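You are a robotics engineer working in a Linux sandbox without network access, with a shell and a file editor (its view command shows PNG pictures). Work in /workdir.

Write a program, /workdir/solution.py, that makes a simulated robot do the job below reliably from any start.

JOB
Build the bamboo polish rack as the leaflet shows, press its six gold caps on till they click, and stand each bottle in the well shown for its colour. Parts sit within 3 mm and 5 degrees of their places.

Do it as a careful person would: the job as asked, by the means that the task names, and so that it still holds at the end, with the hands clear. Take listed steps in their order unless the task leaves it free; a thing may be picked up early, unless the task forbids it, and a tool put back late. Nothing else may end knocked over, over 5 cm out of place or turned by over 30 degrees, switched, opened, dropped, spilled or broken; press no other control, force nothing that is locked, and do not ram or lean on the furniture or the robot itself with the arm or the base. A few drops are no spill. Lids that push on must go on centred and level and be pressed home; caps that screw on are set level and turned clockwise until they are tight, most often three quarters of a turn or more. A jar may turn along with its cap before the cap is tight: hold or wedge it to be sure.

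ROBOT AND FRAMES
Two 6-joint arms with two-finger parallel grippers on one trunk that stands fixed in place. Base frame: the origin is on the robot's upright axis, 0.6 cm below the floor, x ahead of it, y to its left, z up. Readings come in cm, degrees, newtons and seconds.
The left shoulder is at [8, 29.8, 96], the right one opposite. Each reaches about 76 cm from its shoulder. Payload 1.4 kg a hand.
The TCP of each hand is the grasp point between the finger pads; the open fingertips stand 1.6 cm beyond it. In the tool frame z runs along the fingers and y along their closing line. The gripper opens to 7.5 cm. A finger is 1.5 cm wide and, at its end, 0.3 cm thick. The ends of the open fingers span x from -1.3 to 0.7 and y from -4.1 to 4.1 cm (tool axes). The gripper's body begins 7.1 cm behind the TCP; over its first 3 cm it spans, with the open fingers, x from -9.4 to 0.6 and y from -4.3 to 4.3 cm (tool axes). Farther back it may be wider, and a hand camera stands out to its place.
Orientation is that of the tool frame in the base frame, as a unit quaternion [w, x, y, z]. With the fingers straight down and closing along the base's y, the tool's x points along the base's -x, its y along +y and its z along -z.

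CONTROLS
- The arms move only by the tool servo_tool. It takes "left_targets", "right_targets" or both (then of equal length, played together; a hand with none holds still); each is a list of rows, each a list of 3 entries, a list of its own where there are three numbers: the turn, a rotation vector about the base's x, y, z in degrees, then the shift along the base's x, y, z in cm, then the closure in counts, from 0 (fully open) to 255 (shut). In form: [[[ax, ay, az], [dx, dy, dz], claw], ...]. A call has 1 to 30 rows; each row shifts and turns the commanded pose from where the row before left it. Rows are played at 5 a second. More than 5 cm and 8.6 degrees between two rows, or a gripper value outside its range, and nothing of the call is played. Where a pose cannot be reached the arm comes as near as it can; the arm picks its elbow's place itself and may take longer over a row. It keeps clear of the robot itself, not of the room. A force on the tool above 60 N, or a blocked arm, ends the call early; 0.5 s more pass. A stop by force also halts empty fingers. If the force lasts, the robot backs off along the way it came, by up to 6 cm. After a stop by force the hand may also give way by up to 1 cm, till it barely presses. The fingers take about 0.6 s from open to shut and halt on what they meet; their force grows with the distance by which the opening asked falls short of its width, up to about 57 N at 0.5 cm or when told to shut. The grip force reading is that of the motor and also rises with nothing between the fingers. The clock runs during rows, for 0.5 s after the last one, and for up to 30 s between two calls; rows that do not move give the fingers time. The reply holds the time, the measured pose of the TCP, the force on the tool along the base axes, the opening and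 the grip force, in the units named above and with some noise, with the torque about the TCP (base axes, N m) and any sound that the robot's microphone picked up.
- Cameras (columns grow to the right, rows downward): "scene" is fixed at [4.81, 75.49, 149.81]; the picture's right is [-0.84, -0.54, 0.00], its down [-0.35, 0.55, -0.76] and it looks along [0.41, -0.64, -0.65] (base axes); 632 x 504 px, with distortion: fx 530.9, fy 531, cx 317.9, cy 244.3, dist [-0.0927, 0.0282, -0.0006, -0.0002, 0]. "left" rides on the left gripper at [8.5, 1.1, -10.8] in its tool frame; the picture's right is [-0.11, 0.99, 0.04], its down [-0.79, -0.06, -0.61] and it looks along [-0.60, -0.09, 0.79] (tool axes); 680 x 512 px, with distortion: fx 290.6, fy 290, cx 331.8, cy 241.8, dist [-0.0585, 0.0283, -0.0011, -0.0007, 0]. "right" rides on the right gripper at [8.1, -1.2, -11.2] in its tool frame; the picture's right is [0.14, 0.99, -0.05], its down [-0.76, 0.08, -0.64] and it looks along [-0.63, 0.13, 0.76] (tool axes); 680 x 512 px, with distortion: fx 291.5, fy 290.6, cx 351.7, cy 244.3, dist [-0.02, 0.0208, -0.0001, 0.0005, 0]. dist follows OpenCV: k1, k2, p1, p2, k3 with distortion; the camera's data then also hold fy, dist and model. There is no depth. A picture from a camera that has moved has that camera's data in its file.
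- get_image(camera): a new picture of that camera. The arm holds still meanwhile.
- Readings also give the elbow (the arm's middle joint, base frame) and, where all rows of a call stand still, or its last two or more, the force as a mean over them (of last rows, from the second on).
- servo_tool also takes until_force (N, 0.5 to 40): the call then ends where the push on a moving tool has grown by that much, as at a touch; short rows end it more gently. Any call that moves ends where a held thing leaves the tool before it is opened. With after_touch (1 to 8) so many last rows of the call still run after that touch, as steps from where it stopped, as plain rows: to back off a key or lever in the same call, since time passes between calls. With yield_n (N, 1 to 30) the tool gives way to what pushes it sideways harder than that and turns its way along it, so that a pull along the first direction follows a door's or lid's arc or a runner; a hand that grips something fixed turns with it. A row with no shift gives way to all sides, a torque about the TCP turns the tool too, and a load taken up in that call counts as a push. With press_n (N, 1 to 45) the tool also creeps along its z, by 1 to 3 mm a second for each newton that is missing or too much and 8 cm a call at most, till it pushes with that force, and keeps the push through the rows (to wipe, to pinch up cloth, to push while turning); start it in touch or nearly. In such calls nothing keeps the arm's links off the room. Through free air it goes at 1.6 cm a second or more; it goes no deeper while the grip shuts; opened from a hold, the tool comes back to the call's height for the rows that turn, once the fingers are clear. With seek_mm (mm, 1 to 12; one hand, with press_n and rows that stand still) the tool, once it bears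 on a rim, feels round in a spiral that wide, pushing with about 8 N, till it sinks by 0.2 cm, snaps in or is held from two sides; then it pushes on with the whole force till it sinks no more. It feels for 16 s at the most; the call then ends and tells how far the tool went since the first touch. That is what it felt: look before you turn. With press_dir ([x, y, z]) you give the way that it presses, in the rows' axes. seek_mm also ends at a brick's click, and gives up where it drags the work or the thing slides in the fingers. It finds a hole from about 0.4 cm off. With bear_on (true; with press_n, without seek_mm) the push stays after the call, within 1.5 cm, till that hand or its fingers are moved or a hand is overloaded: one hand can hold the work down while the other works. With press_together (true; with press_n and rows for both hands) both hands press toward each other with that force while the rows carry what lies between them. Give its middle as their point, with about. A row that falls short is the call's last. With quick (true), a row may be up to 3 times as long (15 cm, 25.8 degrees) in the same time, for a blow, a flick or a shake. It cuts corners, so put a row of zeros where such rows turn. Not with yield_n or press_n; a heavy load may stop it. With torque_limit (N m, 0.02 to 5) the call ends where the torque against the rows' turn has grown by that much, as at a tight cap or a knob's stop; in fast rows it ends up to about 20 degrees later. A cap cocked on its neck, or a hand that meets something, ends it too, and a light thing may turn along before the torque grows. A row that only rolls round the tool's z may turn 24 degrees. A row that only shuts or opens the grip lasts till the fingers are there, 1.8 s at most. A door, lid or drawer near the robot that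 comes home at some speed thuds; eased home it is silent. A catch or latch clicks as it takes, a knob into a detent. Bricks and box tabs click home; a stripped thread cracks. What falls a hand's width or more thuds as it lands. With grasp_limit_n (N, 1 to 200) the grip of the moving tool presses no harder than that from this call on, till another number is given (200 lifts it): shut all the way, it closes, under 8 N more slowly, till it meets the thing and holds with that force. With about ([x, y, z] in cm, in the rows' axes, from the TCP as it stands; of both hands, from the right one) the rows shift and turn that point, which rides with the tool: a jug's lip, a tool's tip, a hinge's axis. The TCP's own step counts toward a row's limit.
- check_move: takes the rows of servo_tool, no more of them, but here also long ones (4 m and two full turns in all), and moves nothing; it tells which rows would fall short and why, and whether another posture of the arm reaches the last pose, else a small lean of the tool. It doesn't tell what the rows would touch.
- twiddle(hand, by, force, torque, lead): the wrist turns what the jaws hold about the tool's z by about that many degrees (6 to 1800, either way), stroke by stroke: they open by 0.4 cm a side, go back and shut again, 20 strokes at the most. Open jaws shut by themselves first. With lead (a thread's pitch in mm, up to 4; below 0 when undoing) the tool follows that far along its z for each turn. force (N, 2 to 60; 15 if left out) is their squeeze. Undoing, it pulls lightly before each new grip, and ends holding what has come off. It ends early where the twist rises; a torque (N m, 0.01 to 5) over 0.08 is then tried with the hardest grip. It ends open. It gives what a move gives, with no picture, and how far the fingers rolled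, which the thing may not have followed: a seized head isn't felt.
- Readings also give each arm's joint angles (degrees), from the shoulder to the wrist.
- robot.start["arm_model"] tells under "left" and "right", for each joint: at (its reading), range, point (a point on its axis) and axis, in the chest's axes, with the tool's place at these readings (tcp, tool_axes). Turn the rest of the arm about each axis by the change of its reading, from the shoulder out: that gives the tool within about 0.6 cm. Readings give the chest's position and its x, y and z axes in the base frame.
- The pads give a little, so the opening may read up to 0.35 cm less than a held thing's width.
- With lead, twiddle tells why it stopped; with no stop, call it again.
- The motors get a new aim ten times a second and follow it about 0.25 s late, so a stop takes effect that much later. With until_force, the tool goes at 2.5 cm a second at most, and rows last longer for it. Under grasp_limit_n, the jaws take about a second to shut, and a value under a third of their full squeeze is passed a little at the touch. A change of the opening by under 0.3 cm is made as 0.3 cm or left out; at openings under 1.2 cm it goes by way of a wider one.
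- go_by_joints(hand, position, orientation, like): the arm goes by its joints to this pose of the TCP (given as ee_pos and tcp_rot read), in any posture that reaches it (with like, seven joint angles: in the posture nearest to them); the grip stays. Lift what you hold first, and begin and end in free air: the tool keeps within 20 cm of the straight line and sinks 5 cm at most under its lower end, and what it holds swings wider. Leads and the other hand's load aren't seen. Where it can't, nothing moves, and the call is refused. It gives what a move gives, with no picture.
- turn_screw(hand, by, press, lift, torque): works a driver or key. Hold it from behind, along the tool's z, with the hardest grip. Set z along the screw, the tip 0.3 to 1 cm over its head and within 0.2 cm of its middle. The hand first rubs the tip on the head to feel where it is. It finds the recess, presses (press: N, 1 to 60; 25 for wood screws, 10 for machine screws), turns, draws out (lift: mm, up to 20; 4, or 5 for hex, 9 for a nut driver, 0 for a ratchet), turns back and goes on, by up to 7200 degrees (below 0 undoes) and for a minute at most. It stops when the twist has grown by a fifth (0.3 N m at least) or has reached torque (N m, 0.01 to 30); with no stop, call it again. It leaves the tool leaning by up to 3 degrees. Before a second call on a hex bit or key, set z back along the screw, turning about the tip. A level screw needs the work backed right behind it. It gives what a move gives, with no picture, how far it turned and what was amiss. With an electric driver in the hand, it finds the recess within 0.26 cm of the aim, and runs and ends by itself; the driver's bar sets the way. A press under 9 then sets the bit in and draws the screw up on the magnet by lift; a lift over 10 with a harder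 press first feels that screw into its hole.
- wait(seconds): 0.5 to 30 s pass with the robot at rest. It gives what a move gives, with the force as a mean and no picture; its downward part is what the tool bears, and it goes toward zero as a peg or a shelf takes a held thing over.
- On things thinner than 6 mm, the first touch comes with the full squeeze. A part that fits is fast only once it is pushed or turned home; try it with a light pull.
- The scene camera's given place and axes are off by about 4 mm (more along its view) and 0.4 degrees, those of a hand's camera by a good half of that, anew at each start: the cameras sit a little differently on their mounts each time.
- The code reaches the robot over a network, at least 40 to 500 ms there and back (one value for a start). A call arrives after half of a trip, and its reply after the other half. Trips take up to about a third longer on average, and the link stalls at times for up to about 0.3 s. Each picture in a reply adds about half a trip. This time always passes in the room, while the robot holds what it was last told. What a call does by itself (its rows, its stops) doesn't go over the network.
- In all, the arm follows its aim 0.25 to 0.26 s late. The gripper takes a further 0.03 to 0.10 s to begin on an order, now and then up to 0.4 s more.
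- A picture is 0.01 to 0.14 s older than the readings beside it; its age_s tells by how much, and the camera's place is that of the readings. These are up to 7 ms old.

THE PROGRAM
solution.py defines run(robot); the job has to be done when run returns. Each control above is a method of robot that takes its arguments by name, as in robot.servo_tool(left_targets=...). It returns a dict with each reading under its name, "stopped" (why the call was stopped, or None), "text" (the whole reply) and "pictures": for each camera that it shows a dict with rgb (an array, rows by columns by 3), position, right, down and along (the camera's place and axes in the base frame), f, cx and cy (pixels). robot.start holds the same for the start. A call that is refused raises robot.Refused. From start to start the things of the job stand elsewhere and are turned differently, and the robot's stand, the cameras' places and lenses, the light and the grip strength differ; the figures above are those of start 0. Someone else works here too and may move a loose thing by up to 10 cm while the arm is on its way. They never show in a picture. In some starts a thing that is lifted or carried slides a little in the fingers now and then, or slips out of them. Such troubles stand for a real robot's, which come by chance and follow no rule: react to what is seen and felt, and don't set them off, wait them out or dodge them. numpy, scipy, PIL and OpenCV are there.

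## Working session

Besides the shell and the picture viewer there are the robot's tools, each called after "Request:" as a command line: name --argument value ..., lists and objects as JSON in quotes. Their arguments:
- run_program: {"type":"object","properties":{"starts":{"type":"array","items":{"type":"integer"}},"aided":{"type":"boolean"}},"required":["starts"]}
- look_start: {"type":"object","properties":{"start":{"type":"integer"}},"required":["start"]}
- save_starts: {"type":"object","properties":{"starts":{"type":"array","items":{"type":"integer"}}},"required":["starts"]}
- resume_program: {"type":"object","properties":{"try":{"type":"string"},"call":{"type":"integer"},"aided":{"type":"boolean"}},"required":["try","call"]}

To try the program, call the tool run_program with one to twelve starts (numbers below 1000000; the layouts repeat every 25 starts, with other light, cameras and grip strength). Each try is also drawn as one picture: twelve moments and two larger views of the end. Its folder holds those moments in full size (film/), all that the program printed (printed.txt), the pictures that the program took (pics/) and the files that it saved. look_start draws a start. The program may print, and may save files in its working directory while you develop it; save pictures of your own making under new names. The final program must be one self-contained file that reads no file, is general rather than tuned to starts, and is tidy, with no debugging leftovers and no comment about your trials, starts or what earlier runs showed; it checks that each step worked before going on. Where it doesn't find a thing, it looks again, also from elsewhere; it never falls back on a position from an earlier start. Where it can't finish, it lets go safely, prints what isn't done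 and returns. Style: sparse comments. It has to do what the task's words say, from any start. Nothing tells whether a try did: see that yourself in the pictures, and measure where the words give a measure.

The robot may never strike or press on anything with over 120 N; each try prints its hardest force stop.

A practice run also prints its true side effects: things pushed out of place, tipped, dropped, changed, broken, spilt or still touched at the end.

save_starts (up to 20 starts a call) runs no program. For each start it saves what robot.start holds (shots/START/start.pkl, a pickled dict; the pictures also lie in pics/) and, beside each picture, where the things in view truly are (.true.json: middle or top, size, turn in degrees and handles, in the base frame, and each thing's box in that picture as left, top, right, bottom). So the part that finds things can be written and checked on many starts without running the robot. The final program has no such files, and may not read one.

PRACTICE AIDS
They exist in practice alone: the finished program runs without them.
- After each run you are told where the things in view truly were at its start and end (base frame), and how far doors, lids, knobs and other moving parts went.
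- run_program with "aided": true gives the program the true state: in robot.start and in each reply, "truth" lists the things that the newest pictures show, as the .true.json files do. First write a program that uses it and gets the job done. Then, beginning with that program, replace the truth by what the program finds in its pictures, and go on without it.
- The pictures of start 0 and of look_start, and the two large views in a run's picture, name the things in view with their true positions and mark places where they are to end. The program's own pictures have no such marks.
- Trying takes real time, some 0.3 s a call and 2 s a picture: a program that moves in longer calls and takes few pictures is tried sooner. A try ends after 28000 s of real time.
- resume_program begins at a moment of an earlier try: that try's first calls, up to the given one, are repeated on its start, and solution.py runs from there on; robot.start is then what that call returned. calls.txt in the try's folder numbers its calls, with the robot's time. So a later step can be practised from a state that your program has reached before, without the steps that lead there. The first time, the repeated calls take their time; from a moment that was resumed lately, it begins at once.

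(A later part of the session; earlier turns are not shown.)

```bash
cd /workdir && cat parts/f_arm.py parts/i_fit.py; cat t57.py
```

```text
# ---------------------------------------------------------------- moving the arms

STIFFNESS = np.array([80, 80, 80, 10, 10, 10.0])
FRICTION = np.array([0.12, 0.24, 0.18, 0.13, 0.11, 0.15])
FULL_OPENING = 7.5
LEAFLET = Shape("leaflet", 360, {}, [], [((-29.5, -5, -1), (10.3, 25, 0))])
WALL = Shape("wall", 360, {}, [], [((0, -20, 0), (100, 0, 80))])


class Trouble(Exception):
    """A step went wrong; the job looks again and has another try."""


def camera_pose(picture):
    u, _, v = np.linalg.svd(np.array([picture["right"], picture["down"], picture["along"]], float).T)
    return pose(u @ v, picture["position"])


def hand_balls(width, bracket):
    """Balls (x, y, z, radius) in the tool frame that outline fingers, body and camera."""
    balls = []
    for z in (1.5, 1.0, 0.3, -0.4, -1.1, -1.9, -2.7, -3.5, -4.4, -5.3, -6.2):
        far, out = np.interp(-z, (-1.6, 1, 5.3, 7.1), (-0.5, -2.3, -7.1, -8.6)), np.interp(-z, (-1.6, 1, 5.3), (0.3, 0.75, 2.4))
        for x, y in itertools.product(np.linspace(far + 0.1, 0.5, 2 + int(-far / 0.9)), (0.1, out - 0.1)):
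            balls += [(x, side * (width / 2 + y), z, 0.1) for side in (-1, 1)]
    body = lattice(np.linspace(-8.4, -0.4, 6), np.linspace(-3.5, 3.5, 5), [-7.3], [1.0])
    motor = lattice([-HAND_OFFSET], [0], (-11, -14, -17), [3.8])
    return np.vstack([balls, body, motor, [(*apply(bracket, (0, 0, -1)), 1.8), (4, 0, -12.5, 1.8)]])


class Arm:
    def __init__(self, robot, world, hand):
        self.robot, self.world, self.hand = robot, world, hand
        self.held = self.hold = self.picked_at = None
        self.clicks = self.shortfalls = 0
        self.lag, self.trend = np.zeros(6), np.zeros(6)
        self.read(robot.start)
        self.aim, self.command = self.q, fk(hand, self.q)
        self.claw = self.counts(self.width)
        self.home = ik(hand, pose(tool_rot(0, 0), mount_of(hand) + (17, 4 * SIGN[hand], 1)))

    @staticmethod
    def counts(width):
        return int(np.clip(255 * (1 - width / FULL_OPENING), 0, 255))

    def read(self, reply):
        self.reply = reply
        self.clicks += any(sound in reply["text"] for sound in ("snap", "click"))
        self.q = ik(self.hand, read_pose(reply, self.hand), measured=True)
        self.width = reply[self.hand + "_grip_width"]

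    def tool(self):
        return self.world.tool(self.hand, self.q)

    def play(self, path, pushes=itertools.repeat(0)):
        """Follows these joint readings, one row each where the step allows it, making up for sag and friction."""
        rows = []
        for q, push in zip(path, pushes):
            self.trend, self.aim = np.clip(self.trend + (q - self.aim) / 0.15, -1, 1), q
            T = fk(self.hand, q + self.lag + FRICTION * self.trend + push)
            turn, step = rotvec(T[:3, :3] @ self.command[:3, :3].T), T[:3, 3] - self.command[:3, 3]
            count = 1 + int(max(np.linalg.norm(turn) / 8.4, np.linalg.norm(step) / 4.8))
            rows += [[(turn / count).tolist(), (step / count).tolist(), self.claw]] * count
            self.command = T
        for first in range(0, len(rows), 30):
            self.send(rows[first:first + 30])

    def send(self, rows):
        try:
            self.read(self.robot.servo_tool(**{self.hand + "_targets": rows}))
            stopped = self.reply["stopped"]
        except self.robot.Refused as refusal:
            stopped = f"refused ({refusal})"
        if stopped:
            self.aim, self.command = self.q, fk(self.hand, self.q)
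            raise Trouble(f"the {self.hand} arm was stopped: {stopped}")

    def overdrive(self):
        """How far the most loaded joint trails its command."""
        asked = ik(self.hand, self.command)
        return np.inf if asked is None else np.abs(asked - self.q).max()

    def short_of_aim(self):
        miss = twist_of(inv(fk(self.hand, self.q)) @ fk(self.hand, self.aim))
        return np.linalg.norm(miss[:3]) > 5 or np.linalg.norm(miss[3:]) > 2

    def glide(self, waypoints, pace=1.0, learn=0.3):
        """Moves through free air along straight lines in joint space, easing in and out."""
        corners = np.array([self.q, *waypoints])
        dense = np.vstack([np.linspace(a, b, 8, endpoint=False) for a, b in zip(corners, corners[1:])] + [corners[-1]])
        poses = [fk(self.hand, q) for q in dense]
        steps = np.array([twist_of(inv(A) @ B) for A, B in zip(poses, poses[1:])])
        effort = np.r_[0, np.cumsum(np.maximum(np.linalg.norm(steps[:, :3], axis=1) / 8, np.linalg.norm(steps[:, 3:], axis=1) / 4))]
        count = int(np.ceil(effort[-1] / pace + 1.4))
        speed = np.minimum(1, np.minimum((np.arange(count) + 1) / 2, (count - np.arange(count)) / 3))
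        marks = np.cumsum(np.r_[speed, 0]) / speed.sum() * effort[-1]
        self.play(np.array([np.interp(marks, effort, column) for column in dense.T]).T)
        if self.short_of_aim():
            self.play([self.aim] * 3)
        if self.short_of_aim():
            note("resync", self.hand, self.aim - self.q)  # dev
            self.lag, self.shortfalls = np.zeros(6), self.shortfalls + 1
            if self.shortfalls > 1 and "out of reach" not in self.reply["text"]:
                self.command = fk(self.hand, self.q)
            raise Trouble(f"the {self.hand} arm fell short")
        self.shortfalls = 0
        self.lag = np.clip(self.lag + learn * np.clip(self.aim - self.q, -0.8, 0.8), -2, 2)

    def joints(self, T):
        q = self.world.joints(self.hand, T, rounds=6)
        if not within_limits(q, -3):
            raise Trouble(f"a pose is out of the {self.hand} arm's reach")
        return q

    def slide(self, T, pace=0.5, learn=0.7):
        """Moves the tool along a straight line."""
        start = self.tool()
        self.glide([self.joints(blend(start, T, share)) for share in (1 / 3, 2 / 3, 1)], pace, learn)

    def lift(self, height, learn=0.3):
        way = [self.world.joints(self.hand, raised(self.tool(), height * share), rounds=6) for share in (1 / 3, 2 / 3, 1)]
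        self.glide(way if all(within_limits(q, -3) for q in way) else [self.lifted(self.q, height)], 0.5, learn)

    def trim(self, tolerance):
        """Takes out what friction has left of the last move's error. A larger one means that the hand touches something."""
        for _ in range(3):
            miss = (fk(self.hand, self.aim) - fk(self.hand, self.q))[:3, 3]
            note("  trim", miss)  # dev
            if not tolerance < np.linalg.norm(miss * (1, 1, 0.7)) < 0.8:
                break
            self.play([self.aim] * 2)
            self.lag = np.clip(self.lag + 0.8 * (self.aim - self.q), -2, 2)

    def push_for(self, q, force, point):
        """How far the soft joints must be overdriven at q to exert a force at a point of the tool frame."""
        here = apply(self.world.tool(self.hand, q), point)
        levers = np.array([apply(self.world.tool(self.hand, q + 0.01 * e), point) - here for e in np.eye(6)]) / RAD
        return levers @ force / STIFFNESS / RAD

    def grip(self, width):
        if self.counts(width) != self.claw:
            self.claw = self.counts(width)
            self.pause()

    def pause(self):
        self.send([[[0, 0, 0], [0, 0, 0], self.claw]])

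    def open_on_the_way(self, width):
        self.claw, self.width = self.counts(width), max(self.width, width)

    def snap(self):
        """A picture taken with the arm at rest."""
        for _ in range(4):
            picture = self.robot.get_image(camera=self.hand)["pictures"][self.hand]
            before, self.q = self.q, ik(self.hand, camera_pose(picture) @ inv(self.world.brackets[self.hand]), measured=True)
            if np.abs(twist_of(inv(fk(self.hand, before)) @ fk(self.hand, self.q))[3:]).max() < 0.08:
                break
            note("resnap", self.q - before)  # dev
        return View(self.hand, picture, self.q, self.width)

    def look(self):
        view = self.snap()
        self.world.age(self.held)
        self.world.track(view)
        saw(self.world, view)  # dev
        return view

    def clearance(self, configurations, width, load=None, ignore=(), extra=(), floor=0.0, tips=0.0):
        """For each configuration, the gap between the arm with its load (shape, pose in the tool) and all else."""
        world = self.world
        balls = hand_balls(width, world.bracket(self.hand))
        if load:
            balls = np.vstack([balls, np.c_[apply(load[1], load[0].skin * world.scale), np.zeros(len(load[0].skin))]])
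        radii = np.r_[balls[:, 3] - tips * (balls[:, 2] > 0.5), 4.0, 4.0, 4.0, 3.5]
        points = []
        for q in configurations:
            _, fore, wrist, _, tool = world.links(self.hand, q)
            points += [apply(tool, balls[:, :3]), apply(fore, np.outer((1, 0.75, 0.5), UP * FOREARM)), apply(wrist, WRIST_MOTOR)]
        points = np.vstack(points)
        radii = np.tile(radii, len(configurations))
        gap = points[:, 2] - radii - floor
        solids = [(thing.shape, world.place_of(thing), world.scale) for thing in world.standing() if thing not in ignore]
        solids += [(shape, T, world.scale) for shape, T in extra] + [(shape, T, 1.0) for shape, T in world.fixtures()]
        for shape, T, scale in solids:
            near = np.linalg.norm(points - apply(T, shape.middle * scale), axis=1) - radii < shape.radius + 3
            if near.any():
                gap[near] = np.minimum(gap[near], shape.distance(apply(inv(T), points[near]) / scale) * scale - radii[near])
        return np.minimum(gap.reshape(len(configurations), -1).min(1), [min(3, body_gap(q) + 1) for q in configurations])

    def lifted(self, q, height):
        """A configuration with the hand about that much higher."""
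        higher = ik(self.hand, raised(fk(self.hand, q), height))
        if higher is None or higher[2] < LOW_LIMIT[2]:
            swing = height / np.linalg.norm((fk(self.hand, q)[:3, 3] - mount_of(self.hand))[:2]) / RAD
            higher = q + swing * np.array([0, -1, 0, 0.5, 0, 0])
        return np.clip(higher, LOW_LIMIT, HIGH_LIMIT)

    def travel(self, goal):
        """Goes to a configuration, passing over whatever stands between."""
        load = self.held and (self.held.shape, self.held.local)
        heights = [self.world.tool(self.hand, q)[2, 3] for q in (self.q, goal)]
        ends = self.clearance([self.q, goal], self.width, load)
        best = None
        for swing, level in itertools.product(("meanwhile", "first", "last"), (0, 11, 15, 19, 23, 27)):
            a, b = (self.lifted(q, level - z) if level > z + 0.5 else q for q, z in zip((self.q, goal), heights))
            corners = [self.q, a, {"meanwhile": a, "first": np.r_[b[0], a[1:]], "last": np.r_[a[0], b[1:]]}[swing], b, goal]
            way = [q for q, before in zip(corners, [None] + corners) if q is not before]
            samples = np.vstack([np.linspace(a, b, 3 + int(np.abs(b - a).max() / 2.5)) for a, b in zip(way, way[1:])])
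            away = np.array([np.abs(samples - end).max(1) for end in (self.q, goal)])
            wanted = np.minimum(2.2, (ends[:, None] - 0.4 + 0.06 * away).min(0))
            spare = (self.clearance(samples, self.width, load) - wanted).min()
            if best is None or spare > best[0] + 0.3 * (swing != "meanwhile"):
                best = spare, way
            if spare >= 0:
                break
        if best[0] < -1.5:
            raise Trouble(f"the {self.hand} arm has no free way")
        self.glide(best[1][1:], 0.85 if self.held else 1.0)

    def park(self):
        if np.abs(self.q - self.home).max() > 3:
            self.travel(self.home)

    def viewpoint(self, target, distance, tilt, swing=0.0, roll=0.0):
        """A free configuration, if there is one, from which the camera sees the target past the fingers."""
        offset = target - mount_of(self.hand)
        for flatter, farther in itertools.product((0, 10, 20, 30), (0, 3, 6, 10, 15)):
            R = tool_rot(np.arctan2(offset[1], offset[0]) / RAD + swing, tilt + flatter, roll)
            eye = target - (distance + farther) * R @ (-np.sin(22 * RAD), 0, np.cos(22 * RAD))
            q = self.world.joints(self.hand, pose(R, eye - R @ self.world.bracket(self.hand)[:3, 3]))
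            if within_limits(q) and self.clearance([q], self.width, floor=2.0)[0] > 2.5:
                return q
        return None

    def look_at(self, target, ways):
        views = []
        for way in ways:
            q = self.viewpoint(target, *way)
            if q is not None:
                self.travel(q)
                views.append(self.look())
        return views


# ---------------------------------------------------------------- fitting parts by feel

class Fitting:
    """Guides the held part about its seat: a turn about the pivot, an offset and a force, all in the seat's axes."""

    def __init__(self, arm, seat, T, pivot, turn, offset):
        self.arm, self.seat, self.seated, self.pivot = arm, seat, inv(seat) @ T, np.array(pivot, float)
        self.state = {"turn": turn, "offset": offset, "force": (0, 0, 0), "at": pivot}
        self.path, self.pushes = [], []

    def target(self, turn, offset):
        return self.seat @ shift(*offset) @ about(rot(turn), self.pivot) @ self.seated @ inv(self.arm.held.local)

    def tool(self):
        return self.target(self.state["turn"], self.state["offset"])

    def then(self, rows, **changes):
        before = np.array(list(self.state.values()), float)
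        self.state.update(changes)
        for turn, offset, force, at in np.linspace(before, np.array(list(self.state.values())), rows + 1)[1:]:
            self.path.append(self.arm.joints(self.target(turn, offset)))
            point = apply(self.arm.held.local @ inv(self.seated), at)
            self.pushes.append(self.arm.push_for(self.path[-1], self.seat[:3, :3] @ force, point))
        return self

    def go(self):
        """Plays the stages so far and gives the part's pose against the seat."""
        path, pushes, self.path, self.pushes = self.path, self.pushes, [], []
        self.arm.play(path, pushes)
        off = inv(self.seat) @ self.arm.tool() @ self.arm.held.local @ inv(self.seated)
        note("  at", rotvec(off[:3, :3]), apply(off, self.pivot) - self.pivot, "F", self.arm.reply[self.arm.hand + "_force"], "asked", *self.state.values())  # dev
        return off


def side_entry(s):
    return np.array([0, 7.5 * s, 0]), (-6, 7, 0), (-0.25, -0.55, (BASE_TOP - SLOT_FLOOR) * s)


def fit_side(fitting, s):
    """The back corner finds the slot's wall, sinks, finds the slot's end, and the rest follows it in."""
    depth = (BASE_TOP - SLOT_FLOOR) * s
    fitting.then(3, offset=(-0.25, -0.55, depth)).then(2, force=(0, 0, -1.5))
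    fitting.then(4, offset=(0.05, -0.55, depth - 0.3), force=(1.5, 0, -1.5))
    off = fitting.then(5, turn=(-6, 0, 0), offset=(0, -0.5, 0.2), force=(0, 0, -0.5)).go()
    if apply(off, fitting.pivot)[2] > depth - 0.35:
        return False
    fitting.then(4, offset=(0, -0.05, 0.15), force=(0, 1.2, 0))
    fitting.then(8, turn=(0, 0, 0), offset=(0, 0, 0), force=(0, 1.0, -1.5), at=(0, 2, 0))
    off = fitting.then(3, force=(0, 0, -6), at=(0, 0, 0)).then(3, force=(0, 0, -1)).go()
    return apply(off, [fitting.pivot, -fitting.pivot])[:, 2].max() < 0.4


def shelf_entry(s):
    return np.zeros(3), (11, 0, 0), (0, -0.25, PEG_HEIGHT * s)


def fit_shelf(fitting, s):
    """Laid askew on the two pegs, the shelf is drawn back till their tips catch in its holes."""
    tip, holes = PEG_HEIGHT * s, [(-SLOT_X * s, 0, 0), (SLOT_X * s, 0, 0)]
    fitting.then(3, offset=(0, -0.25, tip)).then(2, force=(0, 0, -1.5))
    fitting.then(5, offset=(0, 0.1, tip - 0.2), force=(0, 1.6, -1.5))
    off = fitting.then(6, turn=(0, 0, 0), offset=(0, 0, tip - 0.8), force=(0, 0.3, -1.5)).go()
    if apply(off, holes)[:, 2].max() > tip - 0.35:
        return False
    off = fitting.then(5, offset=(0, 0, 0), force=(0, 0, -1)).then(3, force=(0, 0, -6)).then(3, force=(0, 0, -1)).go()
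    return apply(off, holes)[:, 2].max() < 0.4


def cap_entry(s):
    return np.zeros(3), (22, 0, 0), (0, -0.12, (PEG_HEIGHT - SHELF_TOP) * s)


def fit_cap(fitting, s):
    """Laid askew on the peg, the cap is drawn back till the tip catches in its bore."""
    tip = (PEG_HEIGHT - SHELF_TOP) * s
    fitting.then(3, offset=(0, -0.12, tip - 0.1)).then(2, force=(0, 0.4, -1.2))
    fitting.then(5, offset=(0, 0.2, tip - 0.25), force=(0, 1.7, -1.2))
    fitting.then(9, turn=(0, 0, 0), offset=(0, 0.1, tip - 0.5), force=(0, 0.6, -1.5))
    off = fitting.then(3, offset=(0, 0.1, 0.1), force=(0, 0, -4)).then(2, force=(0, 0, -1)).go()
    return off[2, 3] < 0.42 and np.linalg.norm(off[:2, 3] - (0, 0.1)) < 0.45


def bottle_entry(s):
    return np.array([0, -BOTTLE_RADIUS * s, 0]), (14, 0, 0), (0, 0.45, (SHELF_TOP - WELL_FLOOR) * s)


def fit_bottle(fitting, s):
    """The low edge of the leaning bottle dips into the well and is drawn to its wall."""
    rim = (SHELF_TOP - WELL_FLOOR) * s
    fitting.then(3, offset=(0, 0.45, rim - 0.3)).then(2, force=(0, 0, -1))
    fitting.then(5, offset=(0, -0.1, rim - 0.55), force=(0, -1.2, -1))
    fitting.then(6, turn=(0, 0, 0), offset=(0, 0, 0.15), force=(0, -0.2, -1), at=(0, 0, 0))
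    off = fitting.then(3, offset=(0, 0, 0), force=(0, 0, -3)).then(2, force=(0, 0, -1)).go()
    return off[2, 3] < rim - 0.22


FITS = {SIDE: (side_entry, fit_side), SHELF: (shelf_entry, fit_shelf), CAP: (cap_entry, fit_cap), BOTTLE: (bottle_entry, fit_bottle)}


def entry_motion(shape, seat, s):
    pivot, turn, offset = FITS[shape][0](s)
    return seat @ shift(*offset) @ about(rot(turn), pivot) @ inv(seat)
from lib import *
sol.note=lambda *a:None
job=load(sorted(glob.glob('runs/053_start110/state/*_step.pkl'))[-1])[0]; w=job.world; p=job.planner
print(w.right_limit)
for th in job.loose(SHELF):
    print(w.middle_of(th),[(s.arm.hand,round(180-lean_of(s.hold.tool)),s.hold.point[0].round(1),round(float(s.cost),1)) for s in p.stops(th,th.local,list(holds(SHELF,w.scale)))][:4])
th=min(job.loose(SHELF),key=job.remoteness); arm=job.bench.arms['right']
for hold in holds(SHELF,w.scale):
  if hold.cost<5.9: continue
  for U in variants(SHELF,th.local):
    way=[w.joints('right',raised(U@hold.tool,h)) for h in (0,1.5,3.5)]
    if any(q is None for q in way): continue
    print(round(180-lean_of(hold.tool)),hold.point[0].round(1),way[2].round(),[round(float(body_gap(q)),1) for q in way],round(hold.lowest(U),2),arm.clearance(way,hold.opening,ignore=[th],extra=[(SHELF,U)],floor=-.6,tips=.5))
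```

```bash
cd /workdir && cat parts/g_survey.py; cat t36.py; cat x_cal.py
```

```text
# ---------------------------------------------------------------- looking over the table

TABLE_AREA = (14, 86, -66, 70)
KIT = {SHELF: 3, SIDE: 2, BOTTLE: 9, CAP: 6}
# Azimuth and heading (both toward the middle), radius and tilt of the hand.
SURVEY = {"left": [(0, 0, 17, 10), (0, -30, 21, 20), (-30, 15, 21, 20), (-28, 45, 32, 20), (8, 70, 40, 12),
                   (14, 5, 43, 20), (30, 30, 41, 10), (48, 0, 36, 5), (35, 45, 29, 5), (10, 10, 24, 0)],
          "right": [(0, 0, 26, 0), (10, -45, 38, 10), (3, -10, 43, 20), (3, 45, 38, 10),
                    (14, 5, 43, 20), (30, 30, 41, 10), (48, 0, 36, 5), (35, 45, 29, 5)]}
# Distance, tilt, swing and roll of closer looks.
CLOSE_LOOKS = [(27, 0, 0, 55), (28, 22, -40, 0), (28, 25, 0, 0), (28, 22, 40, 0), (27, 0, 0, -55)]
SEARCH_LOOKS = [(28, 5), (28, 20, -35), (28, 20, 35)]
CAP_LOOKS = [(19, 15, -40), (19, 15, 40), (19, 15)]


def spots_in(area, step):
    return lattice(np.arange(area[0], area[1], step), np.arange(area[2], area[3], step), [0])


def level(T, height=None):
    return pose(rz(yaw_of(T)), (T[0, 3], T[1, 3], T[2, 3] if height is None else height))


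class Bench:
    """The two arms and what they know of the table."""

    def __init__(self, robot):
        start = robot.start
        brackets = {hand: inv(read_pose(start, hand)) @ camera_pose(start["pictures"][hand]) for hand in SIGN}
        self.world = World(brackets)
        self.arms = {hand: Arm(robot, self.world, hand) for hand in SIGN}
        self.base = self.room = None

    def use(self, hand):
        """Hands the middle of the table to one arm."""
        for arm in self.arms.values():
            if arm.hand != hand:
                arm.park()
        return self.arms[hand]

    def nearest_arm(self, point):
        return self.arms[min(SIGN, key=lambda hand: np.linalg.norm(point - mount_of(hand)))]

    def sweep(self, hand, turn=0.0):
        arm, inward, views = self.use(hand), -SIGN[hand], []
        arm.grip(FULL_OPENING)
        for azimuth, heading, radius, tilt in SURVEY[hand]:
            place = mount_of(hand) + rz(inward * (azimuth + turn)) @ (radius, 0, 3)
            arm.travel(np.clip(ik(hand, pose(tool_rot(inward * (heading - 2 * turn), tilt), place)), LOW_LIMIT, HIGH_LIMIT))
            views.append(arm.snap())
        return views

    def learn_table_colour(self, views):
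        spots = lattice(np.arange(32, 52), np.arange(-35, 35), [0])
        for hand in SIGN:
            tones = []
            for view in views:
                if view.hand == hand:
                    self.world.locate(view)
                    uv = view.pixels(spots)
                    tones.append(view.at(view.tones(), uv[view.at(view.clear, uv)]))
            tones, grey = np.vstack(tones), np.zeros(3)
            for tint in (0.3, 0.2, 0.12):
                grey = np.median(tones[np.linalg.norm((tones - grey)[:, :2], axis=1) < tint], 0)
            self.world.grey[hand] = grey
        for view in views:
            self.world.locate(view)

    def find_base(self, views):
        """Finds the base with arms that are not yet calibrated, and calibrates both on it."""
        world, sightings = self.world, []
        for view in views:
            world.locate(view)
            for T, score in world.search(BASE, [view], BASE.rests, 1, spots_in((25, 70, -35, 35), 1.0), (3, 3, 4, 1, 1, 1), (0.7, 0.45)):
                score += 0.5 * view.at(view.clear, view.pixels(apply(T, BASE.skin))).mean()
                if score > 1.3:
                    sightings.append((score - np.linalg.norm((T - view.pose)[:3, 3]) / 100, level(T, 0), view))
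        sightings.sort(key=lambda sighting: -sighting[0])
        note("base", [(round(s, 2), T[:2, 3], views.index(v)) for s, T, v in sightings])  # dev
        hands = list(dict.fromkeys(view.hand for _, _, view in sightings))
        if len(hands) < 2:
            return False
        T = sightings[0][1]
        self.base = world.add(BASE, T if T[0, 1] > 0 else T @ pose(rz(180)), on_table(2, 4))
        for hand in hands:
            self.calibrate([view for view in views if view.hand == hand], [view for _, _, view in sightings if view.hand == hand])
        return True

    def calibrate(self, views, sighted):
        """Fits one arm to its views of the base, beginning with one clear view after another till all agree."""
        world, attempts = self.world, []
        before = world.snapshot(views)
        for first in sighted[:5]:
            world.restore(before)
            fits = [world.observe(view) for view in sorted(views, key=lambda view: (view not in sighted, np.abs(view.q - first.q).sum()))]
            note("calibrate", np.array(fits))  # dev
            attempts.append((np.square(fits).sum(), world.snapshot(views)))
            if sum(fit > 0.8 for fit in fits) >= max(4, np.count_nonzero(fits) - 1):
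                break
        world.restore(max(attempts, key=lambda attempt: attempt[0])[1])

    def find_kit(self, views):
        world = self.world
        self.find_leaflet(views)
        for shape, count in KIT.items():
            missing = count - len(world.all(shape))
            if not missing:
                continue
            for view in views:
                world.locate(view)
            cells = spots_in(TABLE_AREA, 0.4)
            if not shape.period:
                self.map_table(views)
                cells = cells[self.room_at(cells) > -2.5]
            for T, _ in world.search(shape, views, shape.rests[:1], missing, cells, least=(0.3, 0.47 if shape is CAP else 0.55)):
                note("found", shape.name, T[:3, 3], round(yaw_of(T)), round(_, 2))  # dev
                thing = world.add(shape, level(T, shape.rests[0][2, 3] * world.scale), on_table(0.3, 2))
                if shape is SIDE:
                    thing.in_holder = True
                    world.loosen(thing, np.array([0.5, 0.5, 0, 0, 0, 0.05]))
            if shape in (SIDE, CAP):
                world.fade(2)
                for view in views:
                    world.observe(view)
        return all(len(world.all(shape)) == count for shape, count in KIT.items())

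    def map_table(self, views):
        """For each centimetre of the table, the distance to its edge or to anything that isn't of the kit."""
        world = self.world
        xs, ys = np.arange(*TABLE_AREA[:2]), np.arange(*TABLE_AREA[2:])
        cells = lattice(xs, ys, [0])
        placed = world.placed()
        bare, other = np.zeros((2, len(cells)))
        for view in views:
            world.locate(view)
            known = view.cover([apply(inv(view.pose) @ T, hull * world.scale) for shape, T in placed for hull in shape.hulls], 3)
            votes = view.votes("table", cells, ~known)
            bare, other = bare + (votes > 0), other + (votes < 0)
        free = bare > 0.5 * other
        for shape, T in placed:
            if shape is not SIDE:
                free |= shape.distance(apply(inv(T), cells) / world.scale) < 1.5
        free = np.pad(ndimage.median_filter(free.reshape(len(xs), len(ys)), 3), 1)
        patches = ndimage.label(ndimage.binary_opening(free, np.ones((3, 3))))[0]
        free &= ndimage.binary_dilation(patches == np.bincount(patches[patches > 0]).argmax(), iterations=2)
        self.room = np.where(free, ndimage.distance_transform_edt(free) - 0.5, 0.5 - ndimage.distance_transform_edt(~free))[1:-1, 1:-1]

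    def room_at(self, points):
        return ndimage.map_coordinates(self.room, (points[:, :2] - TABLE_AREA[::2]).T, order=1, cval=-5)

    def find_leaflet(self, views):
        for view in views:
            self.world.locate(view)
        plans = find_plans(views)
        plans = [plan for plan in plans if np.linalg.norm((plan.pose - plans[0].pose)[:3, 3]) < 6]
        self.world.furniture = [(LEAFLET, leaflet_pose(plans))] if plans else []
        return plans[:3]

    def read_leaflet(self, views):
        """The nine colours that the leaflet shows, or None."""
        plans = self.find_leaflet(views)
        for ways in ([(24, 30), (22, 35, 15), (24, 25, -15)], [(30, 40), (30, 20, 20), (26, 30, -20)]):
            target = plans[0].pose[:3, 3] if plans else self.base.local[:3, 3] + (12, 0, 10)
            views = views + self.use("right").look_at(target, ways)
            plans = self.find_leaflet(views)
            if len(plans) == 3 and plans[0].clarity > 0.25:
                break
        return np.median([plan.tones for plan in plans], 0) if plans else None

    def survey(self):
        """Finds the kit, and gives the bottles in the leaflet's order."""
        world, views, self.base = self.world, [], None
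        world.forget()
        for turn in (0, 6, -5):
            views = views[-18:] + self.sweep("left", turn) + self.sweep("right", turn)
            keep("sweep", self, views)  # dev
            if not world.grey:
                self.learn_table_colour(views)
            if (self.base or self.find_base(views)) and self.find_kit(views):
                break
        else:
            raise Trouble("the whole kit wasn't found")
        self.map_table(views)
        rightmost = min(apply(thing.local, thing.shape.skin)[:, 1].min() for thing in world.things)
        world.right_limit = min(-43, rightmost - 7)
        painted = [bottle_tone(world, bottle.local, views) for bottle in world.all(BOTTLE)]
        shown = self.read_leaflet(views)
        if shown is None or any(tone is None for tone in painted):
            raise Trouble("the colours couldn't be read")
        for bottle, tone in zip(world.all(BOTTLE), painted):
            bottle.colour = tone
        for hand in ("right", "left"):
            self.use(hand).look_at(self.base.local[:3, 3], CLOSE_LOOKS)
        self.shown = shown  # dev
        return [world.all(BOTTLE)[k] for k in match_colours(shown, painted)]

    def find_lost(self):
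        for thing in 2 * self.world.things:
            if thing.lost and (thing is self.base or not thing.missed):
                self.find_again(thing)

    def find_again(self, thing):
        """Looks for a lost part round its last place, from more and more sides, and then all over the table."""
        world, last, views = self.world, self.world.middle_of(thing) * (1, 1, 0.3), []
        cells = spots_in(TABLE_AREA, 1.0 if thing is self.base else 0.4)
        cells = cells[self.room_at(cells) > (-10 if thing.shape.period else -2.5)]
        for hand in sorted(SIGN, key=lambda hand: np.linalg.norm(last - mount_of(hand))):
            arm = self.use(hand)
            arm.open_on_the_way(FULL_OPENING)
            fresh = arm.look_at(last, CLOSE_LOOKS if thing.missed else SEARCH_LOOKS)
            views += fresh
            self.notice_knocks(last, fresh)
            keep("search", self, thing, views)  # dev
            if fresh and self.recognise(thing, views, cells[np.linalg.norm(cells - last, axis=1) < 18]):
                return
        sweep = self.sweep("left", 6 * thing.missed) + self.sweep("right", 6 * thing.missed)
        for view in sweep:
            world.observe(view)
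        keep("search", self, thing, views + sweep)  # dev
        if not self.recognise(thing, views + sweep, cells):
            thing.missed = True
            raise Trouble(f"a {thing.shape.name} wasn't found again")

    def notice_knocks(self, spot, views):
        """Marks the loose parts near a spot as lost that fit none of these views."""
        for thing in self.world.standing():
            fits = [view.fits[thing] for view in views if thing in view.fits]
            if not thing.carrier and thing is not self.base and len(fits) > 1:
                near = np.linalg.norm(self.world.middle_of(thing) - spot) < 15
                thing.lost = near and max(fits) < (0.5 if thing.shape.period else 0.35)

    def candidates(self, thing, views, cells):
        """Likely poses of a lost part, and whether they are tumbled ones."""
        world, shape = self.world, thing.shape
        for view in views:
            world.locate(view)
        if shape is BOTTLE:
            found = world.search(shape, views, shape.rests, 3, cells, (1.5, 1.5, 4, 0.6, 0.6, 0.1), (0.3, 0.4))
        else:
            found = world.search(shape, views, shape.rests[:1 if shape is CAP else None], 1, cells, least=(0.3, 0.5))
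        for view in views[:6] * (shape is CAP):
            found = found or world.search(shape, [view], shape.rests[:1], 1, cells, least=(0.6, 0.7))
        best = max([score for _, score in found] + [1.05 if shape is CAP and not found else 0.9])
        if shape is not BASE and best < 1.2:
            seeds = [world.place_of(thing)] + [T for T, _ in found[:1] if shape is BOTTLE]
            tumbled = [result for T in seeds for result in world.search_tumbled(shape, T, world.best_views(views, T)[:4])]
            note("refound tumbled?", best, [(T[:3, 3], round(lean_of(T)), round(score, 2)) for T, score in tumbled])  # dev
            T, score = max(tumbled, key=lambda result: result[1], default=(None, 0))
            if score > best + 0.1:
                return [T], True
        note("refound scores", [score for _, score in found])  # dev
        return [T for T, score in found if score > 0.9], False

    def recognise(self, thing, views, cells):
        world, shape, s = self.world, thing.shape, self.world.scale
        poses, tumbled = self.candidates(thing, views, cells)
        for T in poses:
            owner, tone = thing, bottle_tone(world, T, views) if shape is BOTTLE else None
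            if tone is not None:
                owner = min(world.all(BOTTLE), key=lambda other: np.linalg.norm((other.colour - tone) * (1, 1, 0.4)) - 0.3 * other.lost)
            if owner.carrier and not owner.lost:
                continue
            note("refound", shape.name, world.things.index(owner), world.middle_of(owner), T[:3, 3], lean_of(T), true_near(None, shape.name, T[:3, 3]))  # dev
            if tumbled:
                world.put(owner, None, T, np.array([1.5, 1.5, 1.5, 0.15, 0.15, 0.15]))
            else:
                in_holder = shape is SIDE and lean_of(T) < 20 and T[2, 3] > HOLDER_TOP / 2
                T = raised(T, in_holder * HOLDER_TOP * s - apply(T, shape.skin * s)[:, 2].min())
                world.put(owner, None, T @ pose(rz(180 * (shape is BASE and T[0, 1] < 0))), on_table(0.3, 2) + (1, 1, 0, 0, 0, 0.05))
                owner.in_holder = in_holder
            owner.just_found = True
            for view in world.best_views(views, T)[:3]:
                world.track(view)
        if shape is CAP and not thing.lost:
            self.examine(thing)
        return not thing.lost

    def examine(self, cap):
        """Tells from close by whether a cap stands, lies, is upside down or isn't there at all."""
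        def bore_darkness(T, view):
            inner, outer = (view.at(view.tones(), view.pixels(apply(T, ring((0, 0, 0), r, 12)[:, :3])))[:, 2] for r in (0.16, 0.55))
            return np.percentile(outer, 25) - np.median(inner)

        world, middle = self.world, self.world.middle_of(cap)
        arm = self.use(self.nearest_arm(middle).hand)
        arm.open_on_the_way(FULL_OPENING)
        views = arm.look_at(middle, CAP_LOOKS)
        keep("examine", self, cap, views)  # dev
        if cap.lost or not views:
            return
        middle, cap.lost = world.middle_of(cap), True
        turns = [np.eye(3), rx(180)] + [rz(yaw) @ ry(90) for yaw in range(0, 360, 15)]
        poses = [pose(R, middle - R @ CAP.middle * world.scale) for R in turns]
        spread = np.diag([0, 0, 0, 0.15, 0.15, 0.15]) ** 2
        fits = [[world.settle(CAP, T, spread, [view], world.placed(), count=160, rounds=5) for view in views] for T in poses]
        scores = np.array([np.mean([edge for _, _, edge in fit if edge > 0.1] or 0) for fit in fits])
        scores[0] += 0.02
        scores[1] = np.median([bore_darkness(T, view) for (T, _, _), view in zip(fits[1], views)]) > 0.2
        note("refound posture", scores[:2], max(scores[2:]), np.argmax(scores[2:]) * 15, true_near(arm, "cap", middle))  # dev
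        if scores.max() > (0.72 if middle[2] > BASE_TOP else 0.55):
            world.put(cap, None, poses[scores.argmax()], np.array([1, 1, 8, 0.15, 0.15, 0.06]))
            for view in views:
                world.observe(view)
from lib import *
C=calls('runs/040_start10')
B=np.vstack([BODY_BALLS,[(-4.4,0,-17,5)]])
for n,name,kw,r in C:
    if n in (424,427,428,429):
        T=read_pose(r,'right'); P=apply(T,B[:,:3]); print(n,T[:3,3],ik('right',T),r['left_ee_pos'],r['left_grip_width'])
        O=apply(read_pose(r,'left'),B[:,:3]); d=np.linalg.norm(P[:,None]-O,axis=2)-B[:,3]-B[:,3:]; print(d.min(),np.unravel_index(d.argmin(),d.shape), (distance_to_line(P,mount_of('left')-12*UP,mount_of('left')+26*UP)-B[:,3]).min())
from t33 import ok,oth
S=calls('runs/037_start10')[0][3]
def g(h,q):
    o='left' if h=='right' else 'right'; L=links(h,q); P=np.vstack([apply(L[-1],B[:,:3]),L[2][:3,3]]); M=links(o,ik(o,read_pose(S,o))); O=np.vstack([apply(M[-1],B[:,:3]),M[2][:3,3]]); r=np.r_[B[:,3],4]
    return (np.linalg.norm(P[:,None]-O,axis=2)-r-r[:,None]).min()
print(np.sort([g(*x) for x in ok])[:20],np.sort([g(*x) for x in oth])[-20:])
def run(robot):
    robot = Recorder(robot); rng = np.random.default_rng(0); out = []
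    DEV['out'] = open('text.txt', 'w')
    for k in range(420):
        hand = 'right' if k % 3 else 'left'; inward = -SIGN[hand]
        az = rng.uniform(25, 80) if k % 7 else rng.uniform(-10, 25); R = tool_rot(inward * az + rng.uniform(-70, 70), rng.uniform(-15, 60), rng.uniform(-100, 100)); z = rng.uniform(77, 100)
        Ts = []
        for r in np.arange(52, 9, -1.5):
            p = mount_of(hand) + rz(inward * az) @ (r, 0, 0); p[2] = z; T = pose(R, p)
            if within_limits(ik(hand, T)): Ts.append(T)
            elif Ts: break
        if len(Ts) < 6: continue
        A = read_pose(robot.start, hand); rows = []
        for T in Ts:
            rows.append([rotvec(T[:3, :3] @ A[:3, :3].T).tolist(), (T - A)[:3, 3].tolist(), 0]); A = T
        try: out.append((hand, Ts, robot.check_move(**{hand + '_targets': rows})['text']))
        except robot.Refused as e: print(e)
    pickle.dump(out, open('probe.pkl', 'wb'))
```

```bash
cd /workdir && sed -i 's/if hold.cost<5.9: continue/if abs(hold.point[0])>3: continue/' t57.py && python3 t57.py 2>&1 | head -90
```

```text
-54.901151731953284
[ 38.92 -32.33   0.55] [('right', 10, np.float64(0.0), 0.3), ('right', 0, np.float64(0.0), 0.2), ('right', 20, np.float64(0.0), 0.4), ('right', 10, np.float64(2.4), 0.3)]
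[ 24.01 -31.68   0.55] []
[ 31.09 -31.31   0.54] [('right', 0, np.float64(0.0), 0.4), ('right', 10, np.float64(0.0), 0.5), ('right', 20, np.float64(0.0), 0.7), ('right', 0, np.float64(2.4), 0.3)]
0 0.0 [  8.  -7. 157.  24.  -2. -82.] [-0.4, -0.4, -0.4] 0.23 [0.58 0.6  0.62]
0 0.0 [-23.  -4. 155.  24.  -1.  67.] [-0.4, -0.4, -0.4] 0.23 [0.58 0.6  0.63]
6 0.0 [  9. -15. 162.  21.  -1. -81.] [-1.1, -1.1, -1.1] 0.17 [-0.11 -0.1  -0.05]
6 0.0 [-21.   1. 149.  30.   1.  69.] [0.3, 0.3, 0.4] 0.18 [0.88 1.32 1.37]
6 0.0 [  7.  -1. 152.  30.  -2. -83.] [0.3, 0.3, 0.3] 0.18 [0.88 1.3  1.35]
6 0.0 [-26. -10. 159.  20.  -4.  64.] [-1.1, -1.1, -1.1] 0.17 [-0.13 -0.11 -0.06]
10 0.0 [ -3.  -9. 157.  27. -12. -94.] [-0.3, -0.3, -0.2] 0.23 [0.65 0.67 0.76]
10 0.0 [-13.  -8. 157.  24.   8.  77.] [-0.3, -0.3, -0.2] 0.23 [0.66 0.67 0.76]
12 0.0 [ -4. -17. 162.  24. -12. -94.] [-1.1, -1.1, -0.9] 0.17 [-0.08 -0.07  0.08]
12 0.0 [-11.  -2. 151.  30.  10.  78.] [0.4, 0.4, 0.5] 0.18 [0.87 1.41 1.54]
12 0.0 [ -3.  -2. 151.  33. -11. -93.] [0.4, 0.4, 0.5] 0.18 [0.87 1.41 1.53]
12 0.0 [-14. -16. 162.  21.   7.  75.] [-1.1, -1.1, -0.9] 0.17 [-0.08 -0.07  0.08]
20 0.0 [ -15.   -6.  154.   31.  -21. -106.] [-0.4, -0.4, -0.2] 0.23 [0.62 0.63 0.76]
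20 0.0 [ -1.  -9. 157.  26.  19.  88.] [-0.4, -0.4, -0.2] 0.23 [0.62 0.64 0.76]
21 0.0 [ -17.  -13.  159.   29.  -23. -108.] [-1.1, -1.1, -0.9] 0.17 [-0.14 -0.13  0.06]
21 0.0 [ -1.  -3. 151.  32.  19.  89.] [0.4, 0.4, 0.6] 0.18 [0.84 1.39 1.56]
21 0.0 [ -13.   -0.  149.   36.  -20. -104.] [0.4, 0.4, 0.6] 0.18 [0.84 1.4  1.56]
21 0.0 [ -1. -17. 162.  23.  18.  88.] [-1.1, -1.1, -0.9] 0.17 [-0.12 -0.11  0.08]
30 0.0 [ -25.    1.  151.   37.  -29. -118.] [-0.5, -0.5, -0.4] 0.23 [0.48 0.5  0.6 ]
30 0.0 [ 10.  -5. 156.  30.  28. 101.] [-0.5, -0.5, -0.4] 0.23 [0.47 0.49 0.59]
40 0.0 [ 20.   3. 153.  35.  36. 115.] [-0.8, -0.8, -0.7] 0.23 [0.21 0.23 0.27]
0 -2.4 [ -1.  -7. 158.  24.  -2. -91.] [-0.4, -0.3, -0.3] 0.23 [0.64 0.65 0.68]
0 -2.4 [-15.  -6. 156.  24.  -1.  75.] [-0.4, -0.4, -0.3] 0.23 [0.63 0.64 0.67]
6 -2.4 [ -1. -15. 163.  21.  -2. -91.] [-1.0, -1.0, -1.0] 0.17 [-0.05 -0.03  0.01]
6 -2.4 [-14.  -0. 151.  30.  -0.  76.] [0.3, 0.3, 0.4] 0.18 [0.88 1.35 1.4 ]
6 -2.4 [ -1.  -1. 152.  30.  -2. -91.] [0.3, 0.3, 0.4] 0.18 [0.88 1.35 1.39]
6 -2.4 [-17. -13. 161.  21.  -3.  73.] [-1.1, -1.1, -1.0] 0.17 [-0.07 -0.05 -0.  ]
10 -2.4 [ -12.   -7.  156.   28.  -11. -102.] [-0.3, -0.3, -0.2] 0.23 [0.66 0.67 0.75]
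10 -2.4 [ -4.  -9. 157.  26.   8.  86.] [-0.3, -0.3, -0.2] 0.23 [0.65 0.67 0.75]
12 -2.4 [ -13.  -15.  160.   26.  -13. -104.] [-1.1, -1.1, -0.9] 0.17 [-0.08 -0.06  0.07]
12 -2.4 [ -4.  -3. 151.  32.   9.  86.] [0.4, 0.4, 0.5] 0.18 [0.87 1.4  1.53]
12 -2.4 [ -11.   -1.  150.   34.  -10. -101.] [0.4, 0.4, 0.5] 0.18 [0.87 1.41 1.53]
12 -2.4 [ -5. -17. 162.  23.   8.  85.] [-1.1, -1.1, -0.9] 0.17 [-0.08 -0.07  0.07]
20 -2.4 [ -22.   -3.  152.   34.  -20. -114.] [-0.4, -0.4, -0.3] 0.23 [0.57 0.59 0.7 ]
20 -2.4 [  7.  -8. 156.  29.  18.  98.] [-0.4, -0.4, -0.3] 0.23 [0.56 0.57 0.69]
21 -2.4 [ -25.   -9.  157.   31.  -22. -117.] [-1.2, -1.2, -1.0] 0.17 [-0.2  -0.18 -0.01]
21 -2.4 [  6.  -2. 150.  34.  18.  97.] [0.3, 0.3, 0.5] 0.18 [0.84 1.34 1.5 ]
21 -2.4 [ -20.    2.  147.   38.  -18. -111.] [0.3, 0.4, 0.5] 0.18 [0.84 1.36 1.52]
21 -2.4 [  8. -15. 161.  26.  19.  99.] [-1.2, -1.2, -1.0] 0.17 [-0.19 -0.18 -0.  ]
30 -2.4 [ 18.  -2. 153.  34.  27. 110.] [-0.6, -0.6, -0.5] 0.23 [0.36 0.37 0.46]
0 2.4 [ 16.  -6. 156.  24.  -2. -74.] [-0.5, -0.5, -0.5] 0.23 [0.49 0.51 0.54]
0 2.4 [-30.  -1. 153.  24.  -1.  60.] [-0.5, -0.5, -0.4] 0.23 [0.52 0.54 0.57]
6 2.4 [ 18. -13. 161.  21.   0. -72.] [-1.2, -1.2, -1.2] 0.17 [-0.22 -0.21 -0.16]
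6 2.4 [-27.   3. 147.  30.   1.  63.] [0.2, 0.3, 0.3] 0.18 [0.87 1.27 1.32]
6 2.4 [ 15.  -0. 151.  30.  -3. -76.] [0.2, 0.2, 0.3] 0.18 [0.88 1.22 1.27]
6 2.4 [-33.  -7. 157.  20.  -5.  57.] [-1.2, -1.2, -1.1] 0.17 [-0.21 -0.19 -0.13]
10 2.4 [  5.  -9. 157.  26. -12. -85.] [-0.4, -0.4, -0.3] 0.23 [0.61 0.63 0.72]
10 2.4 [-20.  -7. 156.  23.   8.  69.] [-0.4, -0.4, -0.3] 0.23 [0.63 0.64 0.74]
12 2.4 [  6. -17. 162.  23. -11. -84.] [-1.1, -1.1, -1.0] 0.17 [-0.13 -0.12  0.04]
12 2.4 [-18.  -2. 150.  29.  10.  71.] [0.4, 0.4, 0.5] 0.18 [0.87 1.4  1.53]
12 2.4 [  5.  -3. 151.  31. -12. -86.] [0.4, 0.4, 0.5] 0.18 [0.87 1.37 1.51]
12 2.4 [-23. -14. 160.  19.   5.  67.] [-1.1, -1.1, -1.0] 0.17 [-0.12 -0.11  0.04]
20 2.4 [ -6.  -8. 156.  29. -22. -97.] [-0.4, -0.4, -0.2] 0.23 [0.63 0.64 0.78]
20 2.4 [-10.  -9. 157.  23.  18.  79.] [-0.4, -0.3, -0.2] 0.23 [0.65 0.66 0.8 ]
21 2.4 [ -7. -16. 161.  26. -22. -98.] [-1.1, -1.1, -0.9] 0.17 [-0.13 -0.11  0.1 ]
21 2.4 [ -9.  -3. 152.  29.  19.  80.] [0.4, 0.4, 0.6] 0.18 [0.84 1.42 1.6 ]
21 2.4 [ -6.  -2. 151.  34. -21. -96.] [0.4, 0.4, 0.6] 0.18 [0.84 1.41 1.59]
21 2.4 [-11. -17. 162.  20.  17.  78.] [-1.1, -1.1, -0.9] 0.17 [-0.11 -0.1   0.12]
30 2.4 [ -17.   -2.  154.   33.  -30. -110.] [-0.5, -0.4, -0.3] 0.23 [0.54 0.56 0.67]
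30 2.4 [  1.  -7. 157.  25.  29.  91.] [-0.4, -0.4, -0.3] 0.23 [0.55 0.57 0.68]
40 2.4 [ 12.  -0. 155.  30.  38. 105.] [-0.7, -0.6, -0.6] 0.23 [0.34 0.36 0.41]
```

```bash
cd /workdir && ./fl 053_start111 385 700 130
```

```text
[386] at [-0.26 -0.17 0.14] [-0.04 -0.2 0.19] F [-6.2, -3.6, 0.4] 
[389] seated [-0.82 0.08 0.38 0.01 0. 0.2 ] 0.86
[389] CARRY bottle 8 [2, 1] left tilt 24 [0. 0. 4.83] 0.76 0.41 True
[392] before grip 1.0 0.03
[394] grip 1.34 1.44 54.2
[395] TEXT ['stopped in row 5 (left hand): the held thing left the tool; the commanded pose is now the measured one']
[395] TROUBLE the left arm was stopped: stopped in row 5 (left hand): the held thing left the tool; the commanded pose is now the measured o
[403] refound tumbled? 1.03 [(([28.89, 30.73, 1.69]), 104, (1.03)), (([28.93, 30.64, 1.42]), 95, (1.05))]
[403] refound scores [(1.02760313081414)]
[403] refound bottle 8 [30.86 31.44 6.75] [28.97 30.68 1.17] 90.74 []
[403] RAKE bottle [25.85 29.72 2.69] 8.0 [0.6 0. 1.6]
[405] before grip 0.92 0.01
[419] refound tumbled? 0.9 [(([28.99, 30.69, 1.5 ]), 104, (1.12))]
[419] refound bottle 8 [30.23 32.17 1.35] [28.99 30.69 1.5 ] 103.94 []
[419] RAKE bottle [26.03 29.66 2.8 ] 8.0 [0.6 0. 1.6]
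[421] before grip 0.81 0.01
[433] refound tumbled? 0.9 [(([29. , 30.67, 1.5 ]), 104, (1.14))]
[433] refound bottle 8 [30.41 32.1 0.82] [29. 30.67 1.5 ] 103.92 []
[433] RAKE bottle [26.04 29.67 2.79] 8.0 [0.6 0. 1.6]
[435] before grip 0.74 0.01
[447] refound tumbled? 0.9 [(([29.02, 30.64, 1.53]), 94, (1.15))]
[447] refound bottle 8 [30.42 32.09 0.8 ] [29.02 30.64 1.53] 94.21 []
[447] RAKE bottle [25.91 29.73 2.69] 8.0 [0.6 0. 1.6]
[449] before grip 0.89 0.01
[461] refound tumbled? 0.9 [(([33.23, 32.48, 1.6 ]), 108, (1.11))]
[461] refound bottle 8 [30.28 32.15 1.27] [33.23 32.48 1.6 ] 107.91 []
[461] RAKE bottle [30.32 31.66 2.85] 12.0 [0.6 0. 1.6]
[463] before grip 0.78 0.01
[475] refound tumbled? 0.9 [(([33.32, 32.66, 1.47]), 100, (1.13))]
[475] refound bottle 8 [34.82 29.45 0.69] [33.32 32.66 1.47] 99.92 []
[475] RAKE bottle [30.17 31.85 2.83] 12.0 [0.6 0. 1.6]
[477] before grip 0.74 0.01
[489] refound tumbled? 0.9 [(([33.48, 32.66, 1.57]), 103, (1.13))]
[489] refound bottle 8 [34.68 29.67 1.08] [33.48 32.66 1.57] 102.75 []
[489] RAKE bottle [30.42 31.85 2.88] 12.0 [0.6 0. 1.6]
[491] before grip 0.67 0.02
[503] refound tumbled? 0.9 [(([33.5 , 32.64, 1.53]), 104, (1.13))]
[503] refound bottle 8 [34.92 29.67 0.97] [33.5 32.64 1.53] 103.68 []
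[503] TROUBLE a bottle couldn't be brought to its place
[504] RAKE bottle [30.46 31.77 2.84] 12.0 [0.6 0. 1.6]
[506] before grip 0.74 0.01
[520] refound tumbled? 0.9 [(([33.52, 32.63, 1.49]), 102, (1.14))]
[520] refound bottle 8 [34.96 29.58 0.88] [33.52 32.63 1.49] 101.73 []
[520] RAKE bottle [30.46 31.75 2.8 ] 12.0 [0.6 0. 1.6]
[522] before grip 0.82 0.01
[534] refound tumbled? 0.9 [(([33.92, 32.75, 1.46]), 101, (1.12))]
[534] refound bottle 8 [34.95 29.57 0.93] [33.92 32.75 1.46] 100.68 []
[534] RAKE bottle [30.84 31.8 2.79] 14.0 [0.6 0. 1.6]
[536] before grip 0.76 0.01
[548] refound tumbled? 0.9 [(([33.96, 32.75, 1.53]), 103, (1.11))]
[548] refound bottle 8 [35.34 29.61 1.02] [33.96 32.75 1.53] 103.34 []
[548] RAKE bottle [30.92 31.83 2.81] 14.0 [0.6 0. 1.6]
[550] before grip 0.73 0.01
[565] refound tumbled? 1.02 [(([33.95, 32.73, 1.52]), 102, (1.13)), (([33.96, 32.73, 1.49]), 104, (1.12))]
[565] refound bottle 8 [35.42 29.65 0.88] [33.95 32.73 1.52] 102.21 []
[565] RAKE bottle [30.93 31.85 2.78] 14.0 [0.6 0. 1.6]
[567] before grip 0.69 0.0
[582] refound tumbled? 0.9 [(([33.89, 32.73, 1.56]), 102, (1.15))]
[582] refound bottle 8 [35.91 32.21 0.89] [33.89 32.73 1.56] 101.51 []
[582] RAKE bottle [30.86 31.78 2.83] 14.0 [0.6 0. 1.6]
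[584] before grip 0.75 0.01
[596] refound tumbled? 0.9 [(([34.18, 33.55, 1.6 ]), 105, (1.11))]
[596] refound bottle 8 [35.37 29.61 0.98] [34.18 33.55 1.6 ] 105.3 []
[596] RAKE bottle [31.17 32.57 2.84] 14.0 [0.6 0. 1.6]
[598] before grip 0.51 0.0
[610] refound tumbled? 0.9 [(([34.31, 33.41, 1.48]), 102, (1.13))]
[610] refound bottle 8 [35.73 30.53 0.78] [34.31 33.41 1.48] 101.63 []
[610] TROUBLE a bottle couldn't be brought to its place
[611] RAKE bottle [31.28 32.34 2.79] 14.0 [0.6 0. 1.6]
[613] before grip 0.78 0.01
[625] refound tumbled? 0.9 [(([34.77, 34.3 , 1.59]), 107, (1.11))]
[625] refound bottle 8 [35.82 30.25 0.94] [34.77 34.3 1.59] 107.35 []
[625] RAKE bottle [31.87 33.2 2.79] 16.0 [0.6 0. 1.6]
[627] before grip 0.5 0.01
[639] refound tumbled? 0.9 [(([34.8 , 33.98, 1.36]), 88, (1.12))]
[639] refound bottle 8 [36.48 31.25 0.64] [34.8 33.98 1.36] 87.86 []
[639] CARRY bottle 8 [2, 1] left tilt 90 [0. 0. 4.83] 1.61 1.95 False
[641] before grip 0.72 0.0
[644] grip 1.41 1.44 55.0
[649] at [ 0.41 -0.04 -0. ] [0.01 0.07 0.06] F [0.2, -0.2, 0.8] 
[658] refound tumbled? 0.92 [(([28.3 , 28.31, 2.24]), 103, (1.06)), (([28.88, 28.11, 1.32]), 86, (1.05))]
[658] refound bottle 8 [28.01 31.29 1.38] [28.3 28.31 2.24] 102.55 []
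[658] CARRY bottle 8 [2, 1] left tilt 90 [0. 0. 4.83] 0.4 0.01 False
[660] before grip 0.62 0.32
[665] grip 1.31 1.44 54.8
[670] at [-0.08 0.17 -0.19] [0.07 0.21 0.16] F [-0.5, 0.5, 1.3] 
[679] refound tumbled? 0.91 [(([28.78, 28.24, 1.39]), 92, (0.92)), (([28.85, 28.29, 2.83]), 108, (0.93))]
[679] refound scores [(0.9126344086021505)]
[679] refound bottle 8 [31.3 28.2 1.45] [28.73 28.29 1.38] 91.41 []
[679] CARRY bottle 8 [2, 1] left tilt 62 [0. 0. 4.83] 0.15 0.39 True
[681] before grip 0.84 0.02
[684] grip 1.34 1.44 54.8
[694] at [-0.19 -0.16 -0.11] [-0.03 -0.02 0.04] F [-2.0, 1.1, 2.6] 
[697] seated [-0.43 0.28 -0.14 0.05 -0.01 0.12] 0.9
[697] CARRY bottle 7 [2, 0] left tilt 12 [0. 0. 4.83] 0.15 0.38 True
[699] before grip 0.98 0.02
```

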